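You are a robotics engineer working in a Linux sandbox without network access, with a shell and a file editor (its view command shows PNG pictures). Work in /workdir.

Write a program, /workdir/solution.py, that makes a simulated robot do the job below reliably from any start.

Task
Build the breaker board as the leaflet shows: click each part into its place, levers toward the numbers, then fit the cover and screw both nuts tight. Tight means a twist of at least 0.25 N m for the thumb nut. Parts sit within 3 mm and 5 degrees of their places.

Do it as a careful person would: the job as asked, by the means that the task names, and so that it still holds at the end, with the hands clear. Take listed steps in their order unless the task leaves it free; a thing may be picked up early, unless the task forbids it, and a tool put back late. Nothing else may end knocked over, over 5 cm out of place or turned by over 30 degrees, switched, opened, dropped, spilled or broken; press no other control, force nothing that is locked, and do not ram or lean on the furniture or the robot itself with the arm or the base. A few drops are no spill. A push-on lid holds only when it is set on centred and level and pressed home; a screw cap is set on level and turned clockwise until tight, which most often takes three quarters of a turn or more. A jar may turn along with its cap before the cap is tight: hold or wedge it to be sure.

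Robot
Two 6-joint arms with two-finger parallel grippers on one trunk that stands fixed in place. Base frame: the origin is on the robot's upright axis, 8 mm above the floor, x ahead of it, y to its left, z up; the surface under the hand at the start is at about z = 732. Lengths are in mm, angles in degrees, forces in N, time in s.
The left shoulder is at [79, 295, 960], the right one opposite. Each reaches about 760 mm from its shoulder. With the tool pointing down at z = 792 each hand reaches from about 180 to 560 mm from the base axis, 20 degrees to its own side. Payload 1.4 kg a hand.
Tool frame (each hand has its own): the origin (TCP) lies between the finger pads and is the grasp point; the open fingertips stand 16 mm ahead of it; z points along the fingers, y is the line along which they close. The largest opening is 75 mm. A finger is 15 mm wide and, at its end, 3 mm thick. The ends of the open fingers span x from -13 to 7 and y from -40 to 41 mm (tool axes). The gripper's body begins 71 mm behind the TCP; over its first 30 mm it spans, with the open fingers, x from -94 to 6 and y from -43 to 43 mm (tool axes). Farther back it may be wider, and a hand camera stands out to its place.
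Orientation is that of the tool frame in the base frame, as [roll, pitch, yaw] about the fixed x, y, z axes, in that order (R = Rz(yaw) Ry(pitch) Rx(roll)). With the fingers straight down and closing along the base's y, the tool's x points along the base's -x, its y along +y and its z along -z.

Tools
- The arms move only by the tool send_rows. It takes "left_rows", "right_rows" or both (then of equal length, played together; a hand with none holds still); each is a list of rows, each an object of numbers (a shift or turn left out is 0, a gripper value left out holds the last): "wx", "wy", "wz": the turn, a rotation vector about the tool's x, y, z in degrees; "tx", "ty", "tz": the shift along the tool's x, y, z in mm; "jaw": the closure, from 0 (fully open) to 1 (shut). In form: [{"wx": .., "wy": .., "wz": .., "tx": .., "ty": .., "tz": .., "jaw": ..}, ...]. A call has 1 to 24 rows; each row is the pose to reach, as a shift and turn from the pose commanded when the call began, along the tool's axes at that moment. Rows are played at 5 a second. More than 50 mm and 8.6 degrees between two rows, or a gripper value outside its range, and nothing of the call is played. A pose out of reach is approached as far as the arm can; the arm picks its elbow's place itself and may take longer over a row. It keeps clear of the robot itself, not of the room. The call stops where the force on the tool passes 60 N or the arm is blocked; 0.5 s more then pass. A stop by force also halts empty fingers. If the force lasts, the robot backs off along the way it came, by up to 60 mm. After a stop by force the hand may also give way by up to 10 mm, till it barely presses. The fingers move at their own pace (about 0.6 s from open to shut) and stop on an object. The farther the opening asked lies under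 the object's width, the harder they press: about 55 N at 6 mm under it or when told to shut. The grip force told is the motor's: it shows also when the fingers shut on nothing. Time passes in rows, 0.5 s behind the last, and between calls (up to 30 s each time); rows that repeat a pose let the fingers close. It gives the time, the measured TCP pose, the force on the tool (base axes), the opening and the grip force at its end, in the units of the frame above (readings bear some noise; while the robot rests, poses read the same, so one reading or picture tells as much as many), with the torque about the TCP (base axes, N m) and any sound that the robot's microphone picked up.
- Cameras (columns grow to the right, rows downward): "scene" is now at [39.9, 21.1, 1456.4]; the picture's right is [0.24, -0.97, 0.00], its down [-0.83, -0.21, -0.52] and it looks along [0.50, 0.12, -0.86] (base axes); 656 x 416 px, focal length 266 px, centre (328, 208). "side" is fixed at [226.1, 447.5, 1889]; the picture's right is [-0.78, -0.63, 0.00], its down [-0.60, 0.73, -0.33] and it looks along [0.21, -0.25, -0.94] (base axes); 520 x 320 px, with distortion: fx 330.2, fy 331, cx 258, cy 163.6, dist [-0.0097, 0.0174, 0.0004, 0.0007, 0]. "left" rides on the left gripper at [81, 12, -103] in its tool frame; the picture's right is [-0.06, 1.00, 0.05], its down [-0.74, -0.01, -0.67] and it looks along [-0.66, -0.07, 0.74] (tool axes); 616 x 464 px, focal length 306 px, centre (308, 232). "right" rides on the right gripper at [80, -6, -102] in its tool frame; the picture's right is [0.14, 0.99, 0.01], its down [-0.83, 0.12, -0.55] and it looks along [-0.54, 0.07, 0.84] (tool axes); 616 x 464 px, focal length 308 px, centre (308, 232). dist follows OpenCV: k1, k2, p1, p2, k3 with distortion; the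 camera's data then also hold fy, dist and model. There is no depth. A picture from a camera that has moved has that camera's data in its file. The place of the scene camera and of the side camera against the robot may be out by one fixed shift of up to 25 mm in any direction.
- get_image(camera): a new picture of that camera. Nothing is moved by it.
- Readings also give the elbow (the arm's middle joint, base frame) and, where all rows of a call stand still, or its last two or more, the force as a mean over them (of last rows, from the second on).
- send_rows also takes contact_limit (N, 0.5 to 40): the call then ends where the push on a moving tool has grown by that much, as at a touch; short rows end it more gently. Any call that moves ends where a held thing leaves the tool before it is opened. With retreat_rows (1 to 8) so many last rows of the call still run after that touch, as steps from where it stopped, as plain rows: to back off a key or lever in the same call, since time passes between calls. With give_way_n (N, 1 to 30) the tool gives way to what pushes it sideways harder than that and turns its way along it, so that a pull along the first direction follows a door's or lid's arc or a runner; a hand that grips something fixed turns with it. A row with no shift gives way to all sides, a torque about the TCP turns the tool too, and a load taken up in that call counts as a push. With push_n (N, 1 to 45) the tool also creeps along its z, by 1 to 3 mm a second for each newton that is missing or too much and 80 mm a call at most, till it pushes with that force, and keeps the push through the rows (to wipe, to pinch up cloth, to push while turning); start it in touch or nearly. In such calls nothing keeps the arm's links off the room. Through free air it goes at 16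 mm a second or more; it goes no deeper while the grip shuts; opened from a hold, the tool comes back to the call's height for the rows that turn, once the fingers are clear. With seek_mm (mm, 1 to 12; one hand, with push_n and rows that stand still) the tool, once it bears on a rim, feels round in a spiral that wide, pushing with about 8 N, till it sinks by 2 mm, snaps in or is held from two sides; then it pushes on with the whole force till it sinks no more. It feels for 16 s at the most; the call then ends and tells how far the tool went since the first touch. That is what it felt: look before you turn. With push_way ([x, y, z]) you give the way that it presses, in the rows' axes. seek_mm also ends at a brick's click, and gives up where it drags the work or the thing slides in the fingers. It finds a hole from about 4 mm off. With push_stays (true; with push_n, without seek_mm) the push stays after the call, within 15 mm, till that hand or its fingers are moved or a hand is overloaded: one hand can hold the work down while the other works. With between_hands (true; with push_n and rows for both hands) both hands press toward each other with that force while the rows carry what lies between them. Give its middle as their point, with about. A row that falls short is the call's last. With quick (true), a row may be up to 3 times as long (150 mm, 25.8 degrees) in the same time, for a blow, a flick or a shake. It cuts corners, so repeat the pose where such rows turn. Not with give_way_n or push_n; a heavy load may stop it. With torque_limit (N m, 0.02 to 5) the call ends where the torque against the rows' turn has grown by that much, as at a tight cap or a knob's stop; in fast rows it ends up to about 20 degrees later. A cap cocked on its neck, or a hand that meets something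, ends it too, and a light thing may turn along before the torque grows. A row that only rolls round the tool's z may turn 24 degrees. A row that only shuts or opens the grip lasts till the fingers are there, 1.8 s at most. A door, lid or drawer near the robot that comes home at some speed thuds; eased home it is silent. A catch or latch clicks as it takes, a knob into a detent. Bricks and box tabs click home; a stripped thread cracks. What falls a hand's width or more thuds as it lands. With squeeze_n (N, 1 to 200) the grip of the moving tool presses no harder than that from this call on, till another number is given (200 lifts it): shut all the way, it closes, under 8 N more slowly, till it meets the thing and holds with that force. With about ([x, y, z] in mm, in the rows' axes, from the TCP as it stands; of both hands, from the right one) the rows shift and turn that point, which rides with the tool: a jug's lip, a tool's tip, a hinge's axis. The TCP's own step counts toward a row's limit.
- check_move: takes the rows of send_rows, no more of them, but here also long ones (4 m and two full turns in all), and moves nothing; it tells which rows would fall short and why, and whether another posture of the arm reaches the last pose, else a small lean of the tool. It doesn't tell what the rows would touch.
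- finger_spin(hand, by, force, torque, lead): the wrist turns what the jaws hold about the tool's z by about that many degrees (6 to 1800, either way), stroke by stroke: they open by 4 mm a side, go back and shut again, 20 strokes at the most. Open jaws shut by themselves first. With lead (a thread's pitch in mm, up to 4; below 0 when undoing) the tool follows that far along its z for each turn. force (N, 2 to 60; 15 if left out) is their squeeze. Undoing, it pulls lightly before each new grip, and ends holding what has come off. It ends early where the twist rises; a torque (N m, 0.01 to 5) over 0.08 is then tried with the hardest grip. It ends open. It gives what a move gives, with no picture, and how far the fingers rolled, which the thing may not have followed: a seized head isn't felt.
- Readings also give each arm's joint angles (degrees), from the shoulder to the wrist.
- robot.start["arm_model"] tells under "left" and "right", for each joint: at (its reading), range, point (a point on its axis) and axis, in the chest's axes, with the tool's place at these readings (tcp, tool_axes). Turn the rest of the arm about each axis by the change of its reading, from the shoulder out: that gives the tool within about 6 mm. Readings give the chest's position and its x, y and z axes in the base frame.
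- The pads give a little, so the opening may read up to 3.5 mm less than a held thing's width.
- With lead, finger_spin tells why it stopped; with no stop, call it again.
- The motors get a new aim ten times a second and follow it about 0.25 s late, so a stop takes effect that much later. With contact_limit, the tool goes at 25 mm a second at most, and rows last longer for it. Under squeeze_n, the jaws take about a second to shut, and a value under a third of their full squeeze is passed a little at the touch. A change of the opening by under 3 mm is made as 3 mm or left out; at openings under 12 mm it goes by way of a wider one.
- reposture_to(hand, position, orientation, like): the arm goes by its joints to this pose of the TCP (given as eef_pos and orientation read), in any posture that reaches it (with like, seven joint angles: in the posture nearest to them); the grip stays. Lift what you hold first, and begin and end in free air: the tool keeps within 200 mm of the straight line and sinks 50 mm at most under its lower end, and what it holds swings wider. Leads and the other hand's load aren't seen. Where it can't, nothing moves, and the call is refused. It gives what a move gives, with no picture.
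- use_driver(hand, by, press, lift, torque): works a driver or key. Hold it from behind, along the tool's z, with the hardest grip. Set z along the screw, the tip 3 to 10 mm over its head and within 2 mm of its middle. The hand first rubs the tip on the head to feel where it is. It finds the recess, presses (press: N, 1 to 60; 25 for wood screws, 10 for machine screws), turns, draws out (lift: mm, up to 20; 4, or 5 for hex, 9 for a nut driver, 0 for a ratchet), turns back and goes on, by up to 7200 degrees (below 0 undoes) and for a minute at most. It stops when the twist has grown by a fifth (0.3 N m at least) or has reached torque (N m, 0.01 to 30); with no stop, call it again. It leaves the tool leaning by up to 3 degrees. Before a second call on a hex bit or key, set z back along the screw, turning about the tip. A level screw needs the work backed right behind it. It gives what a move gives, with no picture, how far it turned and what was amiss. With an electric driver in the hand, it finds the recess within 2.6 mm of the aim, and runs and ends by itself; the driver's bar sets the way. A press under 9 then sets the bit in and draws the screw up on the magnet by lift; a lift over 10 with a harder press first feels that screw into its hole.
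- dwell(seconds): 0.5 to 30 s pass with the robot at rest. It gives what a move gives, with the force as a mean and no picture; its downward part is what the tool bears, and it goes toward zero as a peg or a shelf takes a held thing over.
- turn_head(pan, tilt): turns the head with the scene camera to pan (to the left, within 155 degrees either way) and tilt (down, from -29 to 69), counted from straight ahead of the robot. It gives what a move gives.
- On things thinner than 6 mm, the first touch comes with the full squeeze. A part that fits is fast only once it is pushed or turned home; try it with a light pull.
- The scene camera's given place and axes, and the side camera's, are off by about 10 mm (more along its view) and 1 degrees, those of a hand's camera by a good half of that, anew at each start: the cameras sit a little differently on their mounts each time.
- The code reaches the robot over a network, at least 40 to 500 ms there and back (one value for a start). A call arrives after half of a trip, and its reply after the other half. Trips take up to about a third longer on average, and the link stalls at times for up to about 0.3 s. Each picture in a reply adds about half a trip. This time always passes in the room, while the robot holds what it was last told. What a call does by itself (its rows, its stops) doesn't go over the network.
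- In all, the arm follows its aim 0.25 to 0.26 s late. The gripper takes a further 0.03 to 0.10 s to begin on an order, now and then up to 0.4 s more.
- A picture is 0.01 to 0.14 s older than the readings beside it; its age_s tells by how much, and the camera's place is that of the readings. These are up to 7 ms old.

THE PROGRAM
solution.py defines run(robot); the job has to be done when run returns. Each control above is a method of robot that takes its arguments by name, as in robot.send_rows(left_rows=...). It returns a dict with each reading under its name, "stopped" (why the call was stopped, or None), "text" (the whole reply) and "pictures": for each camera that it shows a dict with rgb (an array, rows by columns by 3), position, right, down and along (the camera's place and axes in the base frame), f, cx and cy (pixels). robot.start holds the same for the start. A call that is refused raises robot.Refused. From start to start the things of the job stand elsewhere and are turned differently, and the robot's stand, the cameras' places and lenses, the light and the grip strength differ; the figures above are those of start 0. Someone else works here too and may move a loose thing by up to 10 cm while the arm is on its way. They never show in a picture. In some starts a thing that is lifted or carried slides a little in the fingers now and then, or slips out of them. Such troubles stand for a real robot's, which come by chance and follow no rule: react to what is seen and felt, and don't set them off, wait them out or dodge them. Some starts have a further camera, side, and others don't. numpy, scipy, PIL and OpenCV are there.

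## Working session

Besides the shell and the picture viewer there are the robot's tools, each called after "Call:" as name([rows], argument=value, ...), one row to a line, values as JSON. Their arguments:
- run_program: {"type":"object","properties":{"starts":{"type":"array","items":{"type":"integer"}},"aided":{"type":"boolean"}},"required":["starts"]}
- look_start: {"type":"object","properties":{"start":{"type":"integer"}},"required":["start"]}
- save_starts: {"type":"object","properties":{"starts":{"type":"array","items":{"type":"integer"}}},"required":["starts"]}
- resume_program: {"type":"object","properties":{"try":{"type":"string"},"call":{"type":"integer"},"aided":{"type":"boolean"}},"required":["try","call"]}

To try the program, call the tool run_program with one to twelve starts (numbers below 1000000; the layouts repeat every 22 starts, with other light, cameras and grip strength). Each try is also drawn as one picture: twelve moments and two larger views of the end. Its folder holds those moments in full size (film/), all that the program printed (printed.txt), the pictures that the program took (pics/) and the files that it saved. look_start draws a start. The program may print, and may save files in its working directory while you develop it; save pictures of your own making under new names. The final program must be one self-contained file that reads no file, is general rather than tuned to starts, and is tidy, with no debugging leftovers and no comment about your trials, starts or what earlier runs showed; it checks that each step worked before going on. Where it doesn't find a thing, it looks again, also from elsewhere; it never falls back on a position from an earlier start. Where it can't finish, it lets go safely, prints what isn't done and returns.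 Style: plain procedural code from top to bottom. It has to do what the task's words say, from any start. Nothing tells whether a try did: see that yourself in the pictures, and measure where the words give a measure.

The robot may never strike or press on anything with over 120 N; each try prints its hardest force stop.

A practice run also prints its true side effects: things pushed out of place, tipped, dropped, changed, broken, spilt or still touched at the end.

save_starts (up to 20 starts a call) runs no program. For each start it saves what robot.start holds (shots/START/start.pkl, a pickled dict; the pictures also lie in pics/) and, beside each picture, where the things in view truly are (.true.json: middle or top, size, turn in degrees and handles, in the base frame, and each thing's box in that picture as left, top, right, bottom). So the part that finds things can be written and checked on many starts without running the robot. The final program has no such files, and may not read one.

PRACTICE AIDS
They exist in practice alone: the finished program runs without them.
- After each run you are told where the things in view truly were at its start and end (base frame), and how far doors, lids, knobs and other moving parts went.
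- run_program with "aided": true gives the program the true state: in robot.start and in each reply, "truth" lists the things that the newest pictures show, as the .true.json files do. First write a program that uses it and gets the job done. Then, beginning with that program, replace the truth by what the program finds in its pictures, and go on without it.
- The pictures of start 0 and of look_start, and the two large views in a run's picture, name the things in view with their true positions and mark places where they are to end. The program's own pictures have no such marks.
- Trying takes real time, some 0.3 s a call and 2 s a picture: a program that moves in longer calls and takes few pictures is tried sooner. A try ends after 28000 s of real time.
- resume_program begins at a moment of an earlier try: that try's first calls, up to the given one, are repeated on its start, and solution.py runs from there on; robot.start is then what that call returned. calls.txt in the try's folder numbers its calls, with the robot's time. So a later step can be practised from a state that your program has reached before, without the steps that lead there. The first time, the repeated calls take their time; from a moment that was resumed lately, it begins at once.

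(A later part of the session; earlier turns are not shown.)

```bash
cd /workdir && sed -n 1,12p src/78_survey.py && grep -n -e 'first_views' -e 'maps.clear' src/*.py | cut -c1-140 && sed -n '/^def click_in/,/^def thread_on/p' src/75_fitting.py | head -20
```

```text
# ---------------------------------------------------------------- keeping track of the table

KIT = ('plate', 'main switch', 'earth leakage unit', 'surge arrester', 'geyser breaker', 'plug breaker', 'plug breaker',
       'stove breaker', 'neutral bar', 'earth bar', 'cover', 'light breaker', 'light breaker', 'blanking module', 'nut', 'nut')
ROUNDS = ((0, ((300, 100, 380), (560, 100, 490), (640, 60, 380), (440, 280, 380),
               (740, 330, 380), (640, 400, 510), (580, 570, 380), (280, 470, 380))),
          (-30, ((220, 120, 350), (450, 0, 350), (700, 130, 350), (540, 330, 350),
                 (700, 560, 350), (420, 620, 350), (300, 340, 350), (160, 520, 350))))


def view_of(hand, place, distance=370.0, aside=0.0):
    """Takes a picture that looks down on a place of the table, past the hand's fingers; from farther off where it must."""
src/78_survey.py:40:    for view in S.first_views:
src/78_survey.py:48:            solve_afresh(S.first_views)
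src/78_survey.py:50:            view.maps.clear()
src/78_survey.py:64:        S.first_views += [Record(hand=view.hand, q=view.q, fits=view.fits) for view in views]
src/78_survey.py:74:    view.maps.clear()
src/90_begin.py:5:    S.doubted, S.first_views, S.ground, S.grips, S.pairs, S.lane = [], [], None, {}, None, np.zeros(GRID, np.uint8)
def click_in(hand, seat):
    """Sets the load in and presses it home; without a click, it has to stand a light pull. The fingers may catch
    on a module's neighbour, so the hardest pushes go to its shoulders, with the grip eased."""
    thing, S.snapped = load_of(hand), False
    foot = set_in(hand, seat)
    press(hand, pose_of(S.plate) @ seat @ inv(thing.place.value), (0, 0, -5), foot)
    home = tool_of(hand)
    push(hand, (12,) if thing.kind == 'cover' else PUSHES[:3] if thing.kind in MODULES else PUSHES, foot)
    if thing.kind in MODULES and not S.snapped:
        log('EASED')  #DEV
        set_jaws(hand, S.arms[hand].gap + 5)
        press(hand, shift(0, 0, -7) @ home, (0, 0, -4), foot)
        push(hand, PUSHES, foot)
        if not S.snapped:
            glide(hand, shift(0, 0, 2) @ home, 4)
            set_jaws(hand, 0)
    if thing.kind == 'cover' and offset_from(seat, hand)[2] > 2.5:
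        raise Setback("the cover doesn't lie on the plate")
    if thing.kind != 'cover' and not S.snapped:
        glide(hand, shift(0, 0, 9) @ tool_of(hand), 4)
```

```bash
cd /workdir && wc -l src/* && ls dev
```

```text
   165 src/10_geometry.py
    76 src/20_shapes.py
    98 src/25_parts.py
   235 src/30_vision.py
   258 src/40_estimate.py
   183 src/45_finding.py
   160 src/50_motion.py
   431 src/60_planning.py
   228 src/70_handling.py
   183 src/75_fitting.py
   123 src/78_survey.py
    86 src/80_job.py
    47 src/90_begin.py
  2273 total
P.json
armerr.py
base0.py
bench.py
build.py
cover.py
det.py
dims.py
e1.py
e2.py
e3.py
e30.py
e4.py
e5.py
e6.py
e7.py
e8.py
fing.py
full.py
hooks.py
layouts.json
lg.sh
lib.py
maps.py
match.py
mont.py
off0.py
par.py
pl.sh
plan.py
replay.py
res.sh
s2.sh
show.py
sm.py
sub.py
surv.py
tm.py
tr.py
```

```bash
cd /workdir && cat src/75_fitting.py
```

```text
# ---------------------------------------------------------------- fitting parts to the plate

SCATTER = np.array([(0, 0), (-1, 0.3), (1, -0.3), (0, 0), (-0.4, -1.2), (0.4, 1.2), (-2.2, -0.4), (2.2, 0.4),
                    (-1.8, 1.3), (1.8, -1.3), (-3.4, 0.4), (3.4, -0.4), (-2, -1.8), (2, 1.8)])
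PUSHES = (13, 20, 27, 34, 41, 46)


def heights_of(kind):
    """How high over its seat a part meets the rims round it, and under what height it has surely passed them."""
    return np.multiply({'cover': (16, 3.5), 'nut': (13, 9)}.get(kind, (4.5, 2.5) if kind in BARS else (11, 5.5)), S.scale)


def watch_board(view, closely):
    """Makes sure of the board's place by the plate and, looking closely, by the parts on it."""
    marks = [S.plate] + [part for part in fitted_parts() if closely and part.kind != 'nut']
    for along, turning in ((0.3, 0.1), (6, 2)):
        add_doubt(S.plate.place, level_doubt(S.plate, S.plate.place.value, along, turning))
        seen = [track(view, mark) for mark in sorted(marks, key=lambda mark: mark.kind not in LARGE)]
        if 2 * seen.count(True) >= seen.count(False):
            return
    S.doubted.append(S.plate)
    raise Setback("the board isn't where it was")


def offset_from(seat, hand):
    """Sees how far the load is off its seat, along the plate's axes."""
    watch_board(watch_load(hand, needed=True), closely=load_of(hand).kind in ('cover', 'nut'))
    return (inv(pose_of(S.plate)) @ pose_of(load_of(hand)) - seat)[:3, 3]


def set_in(hand, seat):
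    """Lowers the load past the rims round its seat. A module leans away from its neighbour, so that it can be
    slid over a divider till its lower edge meets the next one. Further attempts spread along the line of sight."""
    thing = load_of(hand)
    module, (rim, deep) = thing.kind in MODULES, heights_of(thing.kind)
    drop, within = (4.5, 1.0) if module else (7, 0.8)

    def over(x, y, height):
        return pose_of(S.plate) @ pose(seat[:3, 3] + (x, y, height), turn((0, 5 * module, 0)) @ seat[:3, :3]) @ inv(thing.place.value)

    travel(hand, raised(hand, over(10 * module, 0, 0)))
    offset_from(seat, hand)
    settle(hand, raised(hand, over(4 * module, 0, 0)), 3, upward=12, turning=1.5, tries=2)
    sight_line = rot(2, bearing((inv(pose_of(S.plate)) @ tool_of(hand))[:3, 0]))[:2, :2]
    for scatter in SCATTER[:None if thing.kind == 'nut' else 6] @ sight_line.T:
        foot = carry(thing.place.value, np.array([0, RAIL_Y, COVER_TOP]) * (thing.kind == 'cover'))
        glide(hand, over(3 * module, 0, rim + drop + 1), 10)
        arc = adjoint(inv(pose(foot, (inv(tool_of(hand)) @ pose_of(S.plate))[:3, :3]))) @ jacobian(hand, S.arms[hand].q)[:, 1]
        x, y = scatter + module * (arc[:2] / arc[2] * (-1.6, 1.5) - (0.5, 0))
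        for _ in range(4):
            offset_from(seat, hand)
            if settle(hand, over(x, y, rim), within, foot, 2.2, 0.35 if thing.kind == 'cover' else 0.6, drop, 4) == 0:
                break
        log('  ABOVE', scatter, offset(seat, thing), arc[:2] / arc[2])  #DEV
        bear_down(hand, tool_of(hand)[2, 3] - over(0, 0, rim - 7)[2, 3], foot)
        for force in (2.5, 4, 4, 0) if module else (0,):
            press(hand, over(*scatter * (not module), deep - 4), (0, 0, -4), foot)
            miss = offset_from(seat, hand)
            log('  DOWN', thing.kind, hand, force, offset(seat, thing))  #DEV
            if miss[2] < deep and size(miss[:2]) < 6 or S.snapped:
                return foot
            way = -pose_of(S.plate)[:3, :3] @ (np.sign(miss) * ((1, 0, 0) if miss[2] > rim - 2 else (0, 1, 0)))
            if force:
                press(hand, pose(2 * way - (0, 0, 2)) @ tool_of(hand), force * way - (0, 0, 2), foot)
        glide(hand, shift(0, 0, rim + 8 - miss[2]) @ tool_of(hand), 6)
    raise Setback(f"the {thing.kind} won't go into its place")


def push(hand, forces, foot):
    """Pushes down harder and harder till a snap is heard, then eases off."""
    q = S.arms[hand].q
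    drag, sag = friction(hand, q)
    for force in forces:
        if not S.snapped:
            play({hand: [q + sag + np.eye(6)[1] * drag + straining(hand, q, (0, 0, less - force), foot) for less in (4, 0)]}, rest=0)
            log('  press', force, S.arms[hand].force, S.snapped)  #DEV
    play({hand: swing(inverse(hand, S.arms[hand].aim), q + sag)})


def missing_parts(view):
    watch_board(view, closely=False)
    fits = [(part, match_thing(view, part)) for part in fitted_parts()]
    log('  BOARD', ['%s %.2f/%d' % (p.kind[:3], f.match, f.count) for p, f in fits if f and f.count > 15])  #DEV
    return [part for part, fit in fits if fit and fit.count > 25 and fit.match < 0.3]


def check_board(hand):
    """Makes sure that the parts in sight have stayed in their places."""
    for part in missing_parts(look(hand, landmarks=0)):
        log('MISSING?', part.kind)  #DEV
        if part in missing_parts(view_of(hand, middle_of(part)[:2], 300)):
            S.doubted.append(part)
            raise Setback(f"the {part.kind} isn't in its place")


def click_in(hand, seat):
    """Sets the load in and presses it home; without a click, it has to stand a light pull. The fingers may catch
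    on a module's neighbour, so the hardest pushes go to its shoulders, with the grip eased."""
    thing, S.snapped = load_of(hand), False
    foot = set_in(hand, seat)
    press(hand, pose_of(S.plate) @ seat @ inv(thing.place.value), (0, 0, -5), foot)
    home = tool_of(hand)
    push(hand, (12,) if thing.kind == 'cover' else PUSHES[:3] if thing.kind in MODULES else PUSHES, foot)
    if thing.kind in MODULES and not S.snapped:
        log('EASED')  #DEV
        set_jaws(hand, S.arms[hand].gap + 5)
        press(hand, shift(0, 0, -7) @ home, (0, 0, -4), foot)
        push(hand, PUSHES, foot)
        if not S.snapped:
            glide(hand, shift(0, 0, 2) @ home, 4)
            set_jaws(hand, 0)
    if thing.kind == 'cover' and offset_from(seat, hand)[2] > 2.5:
        raise Setback("the cover doesn't lie on the plate")
    if thing.kind != 'cover' and not S.snapped:
        glide(hand, shift(0, 0, 9) @ tool_of(hand), 4)
        if offset_from(seat, hand)[2] > 3:
            raise Setback(f"the {thing.kind} didn't click")
        glide(hand, home, 4)
    log('  SEATED', thing.kind, hand, offset(seat, thing), S.snapped)  #DEV
    assign(thing, S.plate, seat, np.diag([0.8, 0.6, 0.3, 0.3, 0.3, 0.5]) ** 2)
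    thing.fast = True
    let_go(hand, grips_of(thing).widths[thing.grip])
    glide(hand, raised(hand, tool_of(hand)))
    check_board(hand)


def thread_on(hand, seat):
    """Slips a nut over its stud, down to where the thread begins."""
    nut, S.snapped = load_of(hand), False
    set_in(hand, seat)
    nut.fast = False
    assign(nut, S.plate, shift(0, 0, THREAD) @ seat, np.diag([0.5, 0.5, 2, 0.5, 0.5, 1]) ** 2)
    let_go(hand, S.arms[hand].gap - 10)
    glide(hand, raised(hand, tool_of(hand)))
    check_board(hand)


def round_nut(nut, angle):
    """The tool round a nut on its stud, turned by an angle from where the fingers have most room."""
    place = nut.place.value[:3, 3] + (0, 0, NUT_TOP * S.scale + 8.5)
    return pose_of(S.plate) @ tool_down(place, 180 * (place[0] > 0) + angle) @ shift(6, 0, 0)


def stroke(hand, nut, angle, shut, **options):
    """Opens or shuts the jaws, then turns the tool round the nut to an angle; gives the twist that it feels."""
    start = bearing((inv(round_nut(nut, 0)) @ tool_of(hand))[0, :3])
    path = [joints_for(hand, round_nut(nut, step)) for step in np.linspace(start, angle, 2 + int(abs(angle - start) / 15))[1:]]
    aims = [inverse(hand, S.arms[hand].aim)] + lead(hand, path)
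    return play({hand: aims}, {hand: 0 if shut else NUT_WIDTH * S.scale + 9}, 1, quick=True, **options)[hand + '_torque'][2]


def tighten(nut):
    """Runs a nut down by some strokes and tries its hold; tells whether it is tight."""
    checkpoint('tighten')  #DEV
    angles = np.arange(-35, 36, 5)
    costs = {hand: np.minimum(posture_cost(hand, round_nut(nut, angles)), 20) for hand in HANDS}
    hand = min(HANDS, key=lambda hand: costs[hand].sum())
    angles = angles[costs[hand] <= max(np.sort(costs[hand])[4], 19)]
    travel(hand, shift(0, 0, 22) @ round_nut(nut, angles.mean()), NUT_WIDTH * S.scale + 16)
    watch_board(look(hand, landmarks=0), closely=True)
    settle(hand, round_nut(nut, angles.mean()), 2, upward=4, turning=3, drop=16, tries=4)
    bear_down(hand, tool_of(hand)[2, 3] - round_nut(nut, 0)[2, 3], (0, 0, 8))
    idle = [0.1]
    for count in range(8 + int(360 * nut.place.value[2, 3] - 360 * (PLATE_TOP + COVER_TOP) * S.scale) // int(PITCH * np.ptp(angles))):
        stroke(hand, nut, angles[-1], False)
        if count % 8 == 0:
            watch_board(look(hand, landmarks=0), closely=True)
        settle(hand, round_nut(nut, angles[-1]), 3.5, upward=2.5, turning=6, tries=2)
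        log('  stroke', count, twist(inv(round_nut(nut, angles[-1])) @ tool_of(hand))[:3], idle[-1])  #DEV
        try:
            idle.append(stroke(hand, nut, angles[0], True, squeeze_n=30, torque_limit=0.2))
        except Setback:
            break
        if idle[-1] > np.median(idle) + 0.2 or S.arms[hand].gap < NUT_WIDTH * S.scale - 4:
            break
        nut.place.value[2, 3] = max(nut.place.value[2, 3] - PITCH * np.ptp(angles) / 360, (PLATE_TOP + COVER_TOP) * S.scale)
    stroke(hand, nut, angles.mean() + 12, False)
    nut.fast = any(stroke(hand, nut, angle, True, squeeze_n=200) > np.median(idle) + 0.4 for angle in angles.mean() + np.arange(8, -17, -4))
    log('  TIGHT', nut.fast, count, S.reply[hand + '_torque'], np.median(idle), S.arms[hand].gap)  #DEV
    let_go(hand, NUT_WIDTH * S.scale - 10)
    glide(hand, raised(hand, tool_of(hand)))
    check_board(hand)
    return nut.fast
```

```bash
cd /workdir && cat src/50_motion.py src/70_handling.py
```

```text
# ---------------------------------------------------------------- moving

STIFFNESS = np.radians([78.0, 78.0, 78.0, 10.5, 10.5, 10.5])
BACKLASH = np.array([0.11, 0, 0, 0.1, 0.17, 0.08])
SAG_MOST = np.array([0.4, 1.5, 1.5, 3.0, 3.0, 1.0])
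AIM_LOW, AIM_HIGH = np.array([-120, -80, -68, -87, -87, -117]), np.array([120, 115, 84, 87, 87, 117])


class Setback(Exception):
    """A step didn't go as planned."""


def read_pose(reply, hand):
    return pose(reply[hand + '_eef_pos'], Rotation.from_euler('xyz', reply[hand + '_orientation'], degrees=True).as_matrix())


def note_reply(reply):
    for hand, arm in S.arms.items():
        q = inverse(hand, read_pose(reply, hand))
        note_travel(arm, np.clip(arm.q, q - BACKLASH, q + BACKLASH))
        arm.gap, arm.force = reply[hand + '_finger_gap'], np.array(reply[hand + '_wrist_force'])
    S.reply, S.snapped = reply, S.snapped or 'snap' in reply.get('text', '').partition('heard')[2]
    return reply


def friction(hand, q):
    """How far each joint trails its aim: the part that follows its motion, and the steady part."""
    load = weight_torques(hand, q)
    return (np.array([0.4, 1.25 + 0.13 * (max(load[1], 3) - 9), 0.9, 1.25, 1.3, 0.9]),
            np.array([0, -0.27, -0.2, 0, 0, 0]) + S.arms[hand].sag)


def straining(hand, q, force, point=(0, 0, 0)):
    """How far the joints' aims must lie ahead for the tool to bear on a point of its frame with a force."""
    force = forward(hand, q)[:3, :3].T @ force
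    slopes = adjoint(inv(pose(point))) @ jacobian(hand, q)
    return np.degrees(slopes[:3].T @ force) / 1000 / STIFFNESS


def realign(hand):
    """Makes the arm's aim known again after a move was cut short."""
    S.arms[hand].aim = read_pose(S.reply, hand)
    with suppress(S.robot.Refused):
        note_reply(S.robot.reposture_to(hand=hand, position=S.reply[hand + '_eef_pos'],
                                        orientation=S.reply[hand + '_orientation'], like=S.reply[hand + '_joint angles']))


def play(aims, gaps=None, rest=2, **options):
    """Plays rows of joint aims for one hand or both, then some rows of rest; long steps are divided."""
    poses = {hand: [S.arms[hand].aim] for hand in aims}
    for i in range(max(len(rows) for rows in aims.values()) + rest):
        steps = {hand: (poses[hand][-1], forward(hand, rows[min(i, len(rows) - 1)].clip(AIM_LOW, AIM_HIGH)))
                 for hand, rows in aims.items()}
        changes = [twist(inv(A) @ B) for A, B in steps.values()]
        longest = max(max(size(change[:3]) / 49, size(change[3:]) / 8.4) for change in changes)
        parts = 1 + int(longest / (3 if options.get('quick') else 1))
        for hand, (A, B) in steps.items():
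            poses[hand] += [between(A, B, (k + 1) / parts) for k in range(parts)]
    for first in range(1, len(poses[hand]), 24):
        rows = {}
        for hand in aims:
            back, jaw = inv(S.arms[hand].aim), {'jaw': float(1 - gaps[hand] / 75)} if gaps else {}
            rows[hand + '_rows'] = [dict(zip(('tx', 'ty', 'tz', 'wx', 'wy', 'wz'), twist(back @ T).round(6).tolist()), **jaw)
                                    for T in poses[hand][first:first + 24]]
        reply = note_reply(S.robot.send_rows(**rows, **options))
        if reply['stopped'] or 'out of reach' in reply['text']:
            log('CUT', brief(reply))  #DEV
            for hand in aims:
                realign(hand)
            raise Setback('a move was cut short')
        for hand in aims:
            S.arms[hand].aim = poses[hand][first:first + 24][-1]
    return reply


def lead(hand, path):
    """Aims that run ahead of a path of joint angles by what friction holds back."""
    path = np.array([S.arms[hand].q, *path])
    aims = []
    for i in range(1, len(path)):
        drag, sag = friction(hand, path[i])
        way = path[min(i + 1, len(path) - 1)] - path[max(0, min(i - 1, len(path) - 3))]
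        aims.append(path[i] + sag + drag * np.clip(way / 0.08, -1, 1))
    return aims


def line(hand, start, end, step):
    change = twist(inv(start) @ end)
    count = 1 + int(max(size(change[:3]) / step, size(change[3:]) / min(7, step / 3)))
    return [joints_for(hand, between(start, end, (i + 1) / count)) for i in range(count)]


def swing(start, end):
    count = 1 + int(np.abs(end - start).max() / 6)
    return list(np.linspace(start, end, count + 1)[1:])


def glide(hand, T, step=15.0, gap=None):
    play({hand: lead(hand, line(hand, tool_of(hand), T, step))}, None if gap is None else {hand: gap})


def relax(hand):
    """Sets the aim where the arm rests, so that it strains against nothing."""
    arm = S.arms[hand]
    start, end = inverse(hand, arm.aim), arm.q + friction(hand, arm.q)[1]
    play({hand: swing(start, end)})


def settle(hand, T, within=1.0, point=(0, 0, 8), upward=2.0, turning=1.0, drop=0.0, tries=6):
    """Brings a point of the tool to its place in the pose T, moving as few joints as will do. With a drop
    it stops that much higher, where the shoulder alone will bring it down. Gives the number of moves."""
    arm = S.arms[hand]
    level = adjoint(inv(pose(point, T[:3, :3].T)))
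    if drop:
        arc = level @ jacobian(hand, arm.q)[:, 1]
        level[:2] -= np.outer(arc[:2] / arc[2], level[2])
    level /= np.array([within, within, upward, 1.3, 1.3, turning])[:, None]
    choices = np.array(list(np.ndindex((2,) * 6))[1:], bool)
    for attempt in range(tries):
        miss = level @ twist(inv(tool_of(hand)) @ T) + [0, 0, drop / upward, 0, 0, 0]
        log('  settle', np.round(miss, 1), arm.sag)  #DEV
        if max(size(miss[:2]), *np.abs(miss[2:])) < 1:
            return attempt
        slopes, steps = level @ jacobian(hand, arm.q), np.zeros(choices.shape)
        for step, moving in zip(steps, choices):
            step[moving] = np.linalg.lstsq(slopes[:, moving], miss, rcond=None)[0]
        scatter = (size(slopes.T) * size(inv(jacobian(hand, arm.q)) * [1.2, 1.2, 1.2, 0.1, 0.1, 0.1])) ** 2
        step = steps[np.argmin(size(steps @ slopes.T - miss) ** 2 + 0.1 * choices @ scatter)]
        goal = arm.q + step
        drag, sag = friction(hand, goal)
        play({hand: [goal + sag + np.sign(step) * (drag - 0.05)]})
        log('  stepped', step, goal - arm.q)  #DEV
        arm.sag = np.clip(arm.sag + np.where(step != 0, 0.3 * np.clip(goal - arm.q, -1.5, 1.5), 0), -SAG_MOST, SAG_MOST)
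    return tries


def bear_down(hand, depth, point, aside=None):
    """Lowers the tool by the shoulder alone, while the wrist may draw it aside."""
    arm = S.arms[hand]
    slopes = adjoint(inv(pose(point, tool_of(hand)[:3, :3].T))) @ jacobian(hand, arm.q)
    drag, sag = friction(hand, arm.q)
    down = np.eye(6)[1] * (drag[1] - depth / slopes[2, 1])
    if aside is None:
        aims = np.linspace(np.eye(6)[1] * drag[1], down, 2 + int(depth / 4))[1:]
    else:
        step = np.r_[0, 0, 0, np.linalg.solve(slopes[[0, 1, 5], 3:], aside)]
        step += drag * np.clip(2.5 * step / np.abs(step).max(), -1, 1)
        aims = np.linspace(down + 0.3 * step, down + step, 8)
    play({hand: list(arm.q + sag + aims)})


def press(hand, T, force, point):
    """Moves toward the tool pose T while a point of the tool's frame bears on something with a force."""
    path = line(hand, tool_of(hand), T, 6)
    play({hand: [aim + straining(hand, q, force, point) for aim, q in zip(lead(hand, path), path)]})


def set_jaws(hand, gap, squeeze=200):
    note_reply(S.robot.send_rows(**{hand + '_rows': [{'jaw': float(1 - gap / 75)}]}, squeeze_n=squeeze))
    return S.arms[hand].gap
# ---------------------------------------------------------------- carrying things

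def load_of(hand):
    return next((thing for thing in S.things if thing.parent == hand), None)


def raised(hand, T, height=CARRY_HEIGHT):
    """The tool pose T, lifted till the gripper and its load are this high over the table."""
    middles, radii = gripper_balls(hand, 60.0)
    lowest, load = (carry(T, middles)[:, 2] - radii).min(), load_of(hand)
    if load:
        lowest = min(lowest, outline(load, T @ load.place.value)[:, 2].min())
    return shift(0, 0, max(0, table_z() + height - lowest)) @ T


def go(hand, T, gap=None):
    """Goes up, over all things and down to the tool pose T."""
    start, end = raised(hand, tool_of(hand)), raised(hand, T)
    across = [raised(hand, true_tool(hand, q)) for q in swing(joints_for(hand, start), joints_for(hand, end))]
    path = line(hand, tool_of(hand), start, 22) + [joints_for(hand, step) for step in across] + line(hand, end, T, 18)
    play({hand: lead(hand, path)}, None if gap is None else {hand: gap})


def park(hand):
    frames = links(hand, S.arms[hand].q)
    if min(frames[k][1, 3] * SIDE[hand] for k in (3, 6)) < 310:
        go(hand, tool_down((290, 380 * SIDE[hand], table_z() + 230), 20 * SIDE[hand]))


def travel(hand, T, gap=None):
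    park(OTHER[hand])
    go(hand, T, gap)


def sight(hand, thing, needed=True):
    """Makes sure that a loose thing is still where it was."""
    view = look(hand, [thing], 1)
    if not view.found and (needed or well_in_sight(view, thing)):
        S.doubted.append(thing)
        raise Setback(f"the {thing.kind} isn't where it was")


def reach_round(hand, thing, grip):
    """Lowers the open fingers on both sides of a thing."""
    grips = grips_of(thing)

    def over(height):
        return shift(0, 0, height) @ pose_of(thing) @ grips.tools[grip]

    alike = np.abs((grips.tools - grips.tools[grip]) * [1, 1, 1, 0.03]).max((1, 2)) < 0.2
    thing.tried = thing.tried + 3 * np.outer(np.array(HANDS) == hand, alike)
    go(hand, raised(hand, over(0)), opening_for(grips.widths[grip]))
    sight(hand, thing, needed=False)
    hover = outline(thing)[:, 2].max() - over(0)[2, 3] + 28
    glide(hand, over(hover))
    sight(hand, thing)
    settle(hand, over(hover), 3, upward=6, turning=2.5, tries=3)
    glide(hand, over(8), 8)
    look(hand, [thing], 0)
    settle(hand, over(0), 1.5, upward=3, turning=1.5, drop=7, tries=4)
    bear_down(hand, tool_of(hand)[2, 3] - over(0)[2, 3], (0, 0, 8))
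    relax(hand)
    log('  round', thing.kind, twist(inv(over(0)) @ tool_of(hand)))  #DEV


def pinch(hand, thing, grip):
    width = grips_of(thing).widths[grip]
    log('  pinch', thing.kind, width, set_jaws(hand, 0))  #DEV
    if not -5 < set_jaws(hand, 0) - width < 2.5:
        S.doubted.append(thing)
        raise Setback(f"the fingers didn't get the {thing.kind}")


def take(hand, thing, grip):
    """Shuts the fingers, which draws the thing square between them."""
    pinch(hand, thing, grip)
    tool = grips_of(thing).tools[grip]
    miss = twist(inv(tool_of(hand)) @ pose_of(thing) @ tool) * [1, 0, 1, 0, 1, 0]
    assign(thing, hand, nudge(miss) @ inv(tool), spread(tool, [1.5, 0.7, 1.5, 1.5, 2, 1.5]))
    thing.grip = grip


def watch_load(hand, needed=False):
    """Sees how the load sits in the fingers now; it may have slid."""
    load = load_of(hand)
    tool = inv(load.place.value)
    if S.arms[hand].gap < grips_of(load).widths[load.grip] - 6:
        raise Setback(f'the {load.kind} slipped')
    view = look(hand, landmarks=0)
    for doubts in ([0.2, 0.1, 0.2, 0.2, 0.4, 0.2], [4, 0.5, 4, 1, 8, 1]):
        add_doubt(load.place, spread(tool, doubts))
        if track(view, load):
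            return view
    if needed:
        raise Setback(f"the {load.kind} can't be made out in the fingers")
    return view


def pick(hand, thing, grip):
    park(OTHER[hand])
    reach_round(hand, thing, grip)
    thing.origin = pose_of(thing)
    take(hand, thing, grip)
    glide(hand, raised(hand, tool_of(hand)), 18)
    watch_load(hand)
    log('  held', twist(thing.place.value @ grips_of(thing).tools[grip]))  #DEV


def laid(thing, T):
    """The pose on the table in which a thing comes to rest from the pose T."""
    rest = rest_of(thing, T)
    A = T @ inv(rest)
    return shift(*carry(T, thing.shape.middle * S.scale)[:2], 0) @ rot(2, bearing(A[:2, 0] + [A[1, 1], -A[0, 1]])) @ rest


def leave(thing, T, along, turning):
    T = laid(thing, T)
    assign(thing, 'table', T, level_doubt(thing, T, along, turning))


def let_go(hand, width):
    relax(hand)
    set_jaws(hand, opening_for(width))


def withdraw(hand, thing, gap=None):
    """Lifts the hand off a thing and sees how it was left."""
    glide(hand, shift(0, 0, 45) @ tool_of(hand))
    found = gap is None and look(hand, [thing], 1).found
    glide(hand, raised(hand, tool_of(hand)), 25, gap)
    if not found:
        sight(hand, thing)


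def put_down(hand, spot):
    thing = load_of(hand)

    def over(height):
        return shift(0, 0, table_z() + height) @ laid(thing, spot) @ inv(thing.place.value)

    travel(hand, raised(hand, over(0)))
    watch_load(hand)
    glide(hand, over(12))
    look(hand, [thing], 1)
    middle = carry(thing.place.value, thing.shape.middle * S.scale)
    settle(hand, over(0), 4, middle, upward=5, turning=3, drop=10, tries=2)
    bear_down(hand, outline(thing)[:, 2].min() - table_z() + 3, middle)
    let_go(hand, S.arms[hand].gap)
    leave(thing, pose_of(thing), 3, 3)
    withdraw(hand, thing)


def draw(thing, grips, end):
    """Draws a large thing over the table with one hand or both."""
    for hand in HANDS:
        park(hand)
    for hand, grip in grips.items():
        reach_round(hand, thing, grip)
    for hand, grip in grips.items():
        pinch(hand, thing, grip)
    stops = [pose_of(thing)] + slide_path(thing, pose_of(thing), end)
    holds = {hand: inv(stops[0]) @ tool_of(hand) for hand in grips}
    path = [shift(0, 0, 2) @ between(A, B, part) for A, B in zip(stops, stops[1:]) for part in (0.5, 1)]
    try:
        play({hand: lead(hand, [joints_for(hand, T @ hold) for T in path]) for hand, hold in holds.items()})
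    finally:
        poses = [tool_of(hand) @ inv(hold) for hand, hold in holds.items()]
        leave(thing, between(poses[0], poses[-1], 0.5), 5, 3)
    for hand, grip in grips.items():
        let_go(hand, grips_of(thing).widths[grip])
    for hand in grips:
        glide(hand, raised(hand, tool_of(hand), CARRY_HEIGHT + 20))
    for hand in grips:
        sight(hand, thing)


def rake(hand, thing, hold, tip, way):
    """Draws a thing along with the shut fingertips."""
    def over(height):
        return shift(0, 0, height) @ pose_of(thing) @ hold

    travel(hand, raised(hand, over(0)), 75)
    sight(hand, thing, needed=False)
    glide(hand, over(55))
    sight(hand, thing)
    glide(hand, over(14), 8, 0)
    look(hand, [thing], 0)
    settle(hand, over(0), 2, tip, upward=5, turning=4, drop=12, tries=4)
    bear_down(hand, tool_of(hand)[2, 3] - over(0)[2, 3] + 8, tip)
    end = pose(way) @ tool_of(hand)
    press(hand, tool_of(hand), (0, 0, -4), tip)
    leave(thing, pose(way) @ pose_of(thing), 10, 12)
    press(hand, end, 2 * unit(way) - (0, 0, 5), tip)
    withdraw(hand, thing, 75)


def pass_over(giver, seats):
    """Hands a bar to the other hand, which takes it by its flanks."""
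    thing, taker = load_of(giver), OTHER[giver]
    grips, held = grips_of(thing), inv(thing.place.value)
    cost, grip, meeting = plan_passing(thing, seats)
    log('  meeting', cost, grip)  #DEV
    if np.isinf(cost):
        raise Setback(f"the hands can't meet at the {thing.kind}")

    def before(distance):
        return pose_of(thing) @ grips.tools[grip] @ shift(0, 0, -distance)

    travel(giver, shift(0, 90 * SIDE[giver], 0) @ meeting @ held @ shift(0, 0, -30))
    go(taker, shift(0, 50 * SIDE[taker], 0) @ meeting @ grips.tools[grip] @ shift(0, 0, -60), opening_for(grips.widths[grip]))
    glide(giver, meeting @ held)
    settle(giver, meeting @ held, 8, upward=8, turning=3, tries=1)
    relax(giver)
    watch_load(giver)
    for distance, within in ((60, 8), (30, 2), (0, 1.5)):
        glide(taker, before(distance), 10)
        if not look(taker, [thing], 0).found and distance == 30:
            raise Setback(f"the {thing.kind} can't be made out in the other hand")
        if distance < 60:
            settle(taker, before(distance), within, upward=within, turning=1.5, tries=4)
    relax(taker)
    take(taker, thing, grip)
    let_go(giver, S.arms[giver].gap)
    glide(giver, tool_of(giver) @ shift(0, 0, -50), 10)
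    glide(giver, shift(0, 60 * SIDE[giver], 0) @ tool_of(giver), 30)
    park(giver)
    watch_load(taker)
    log('  held', twist(thing.place.value @ grips.tools[grip]))  #DEV
```

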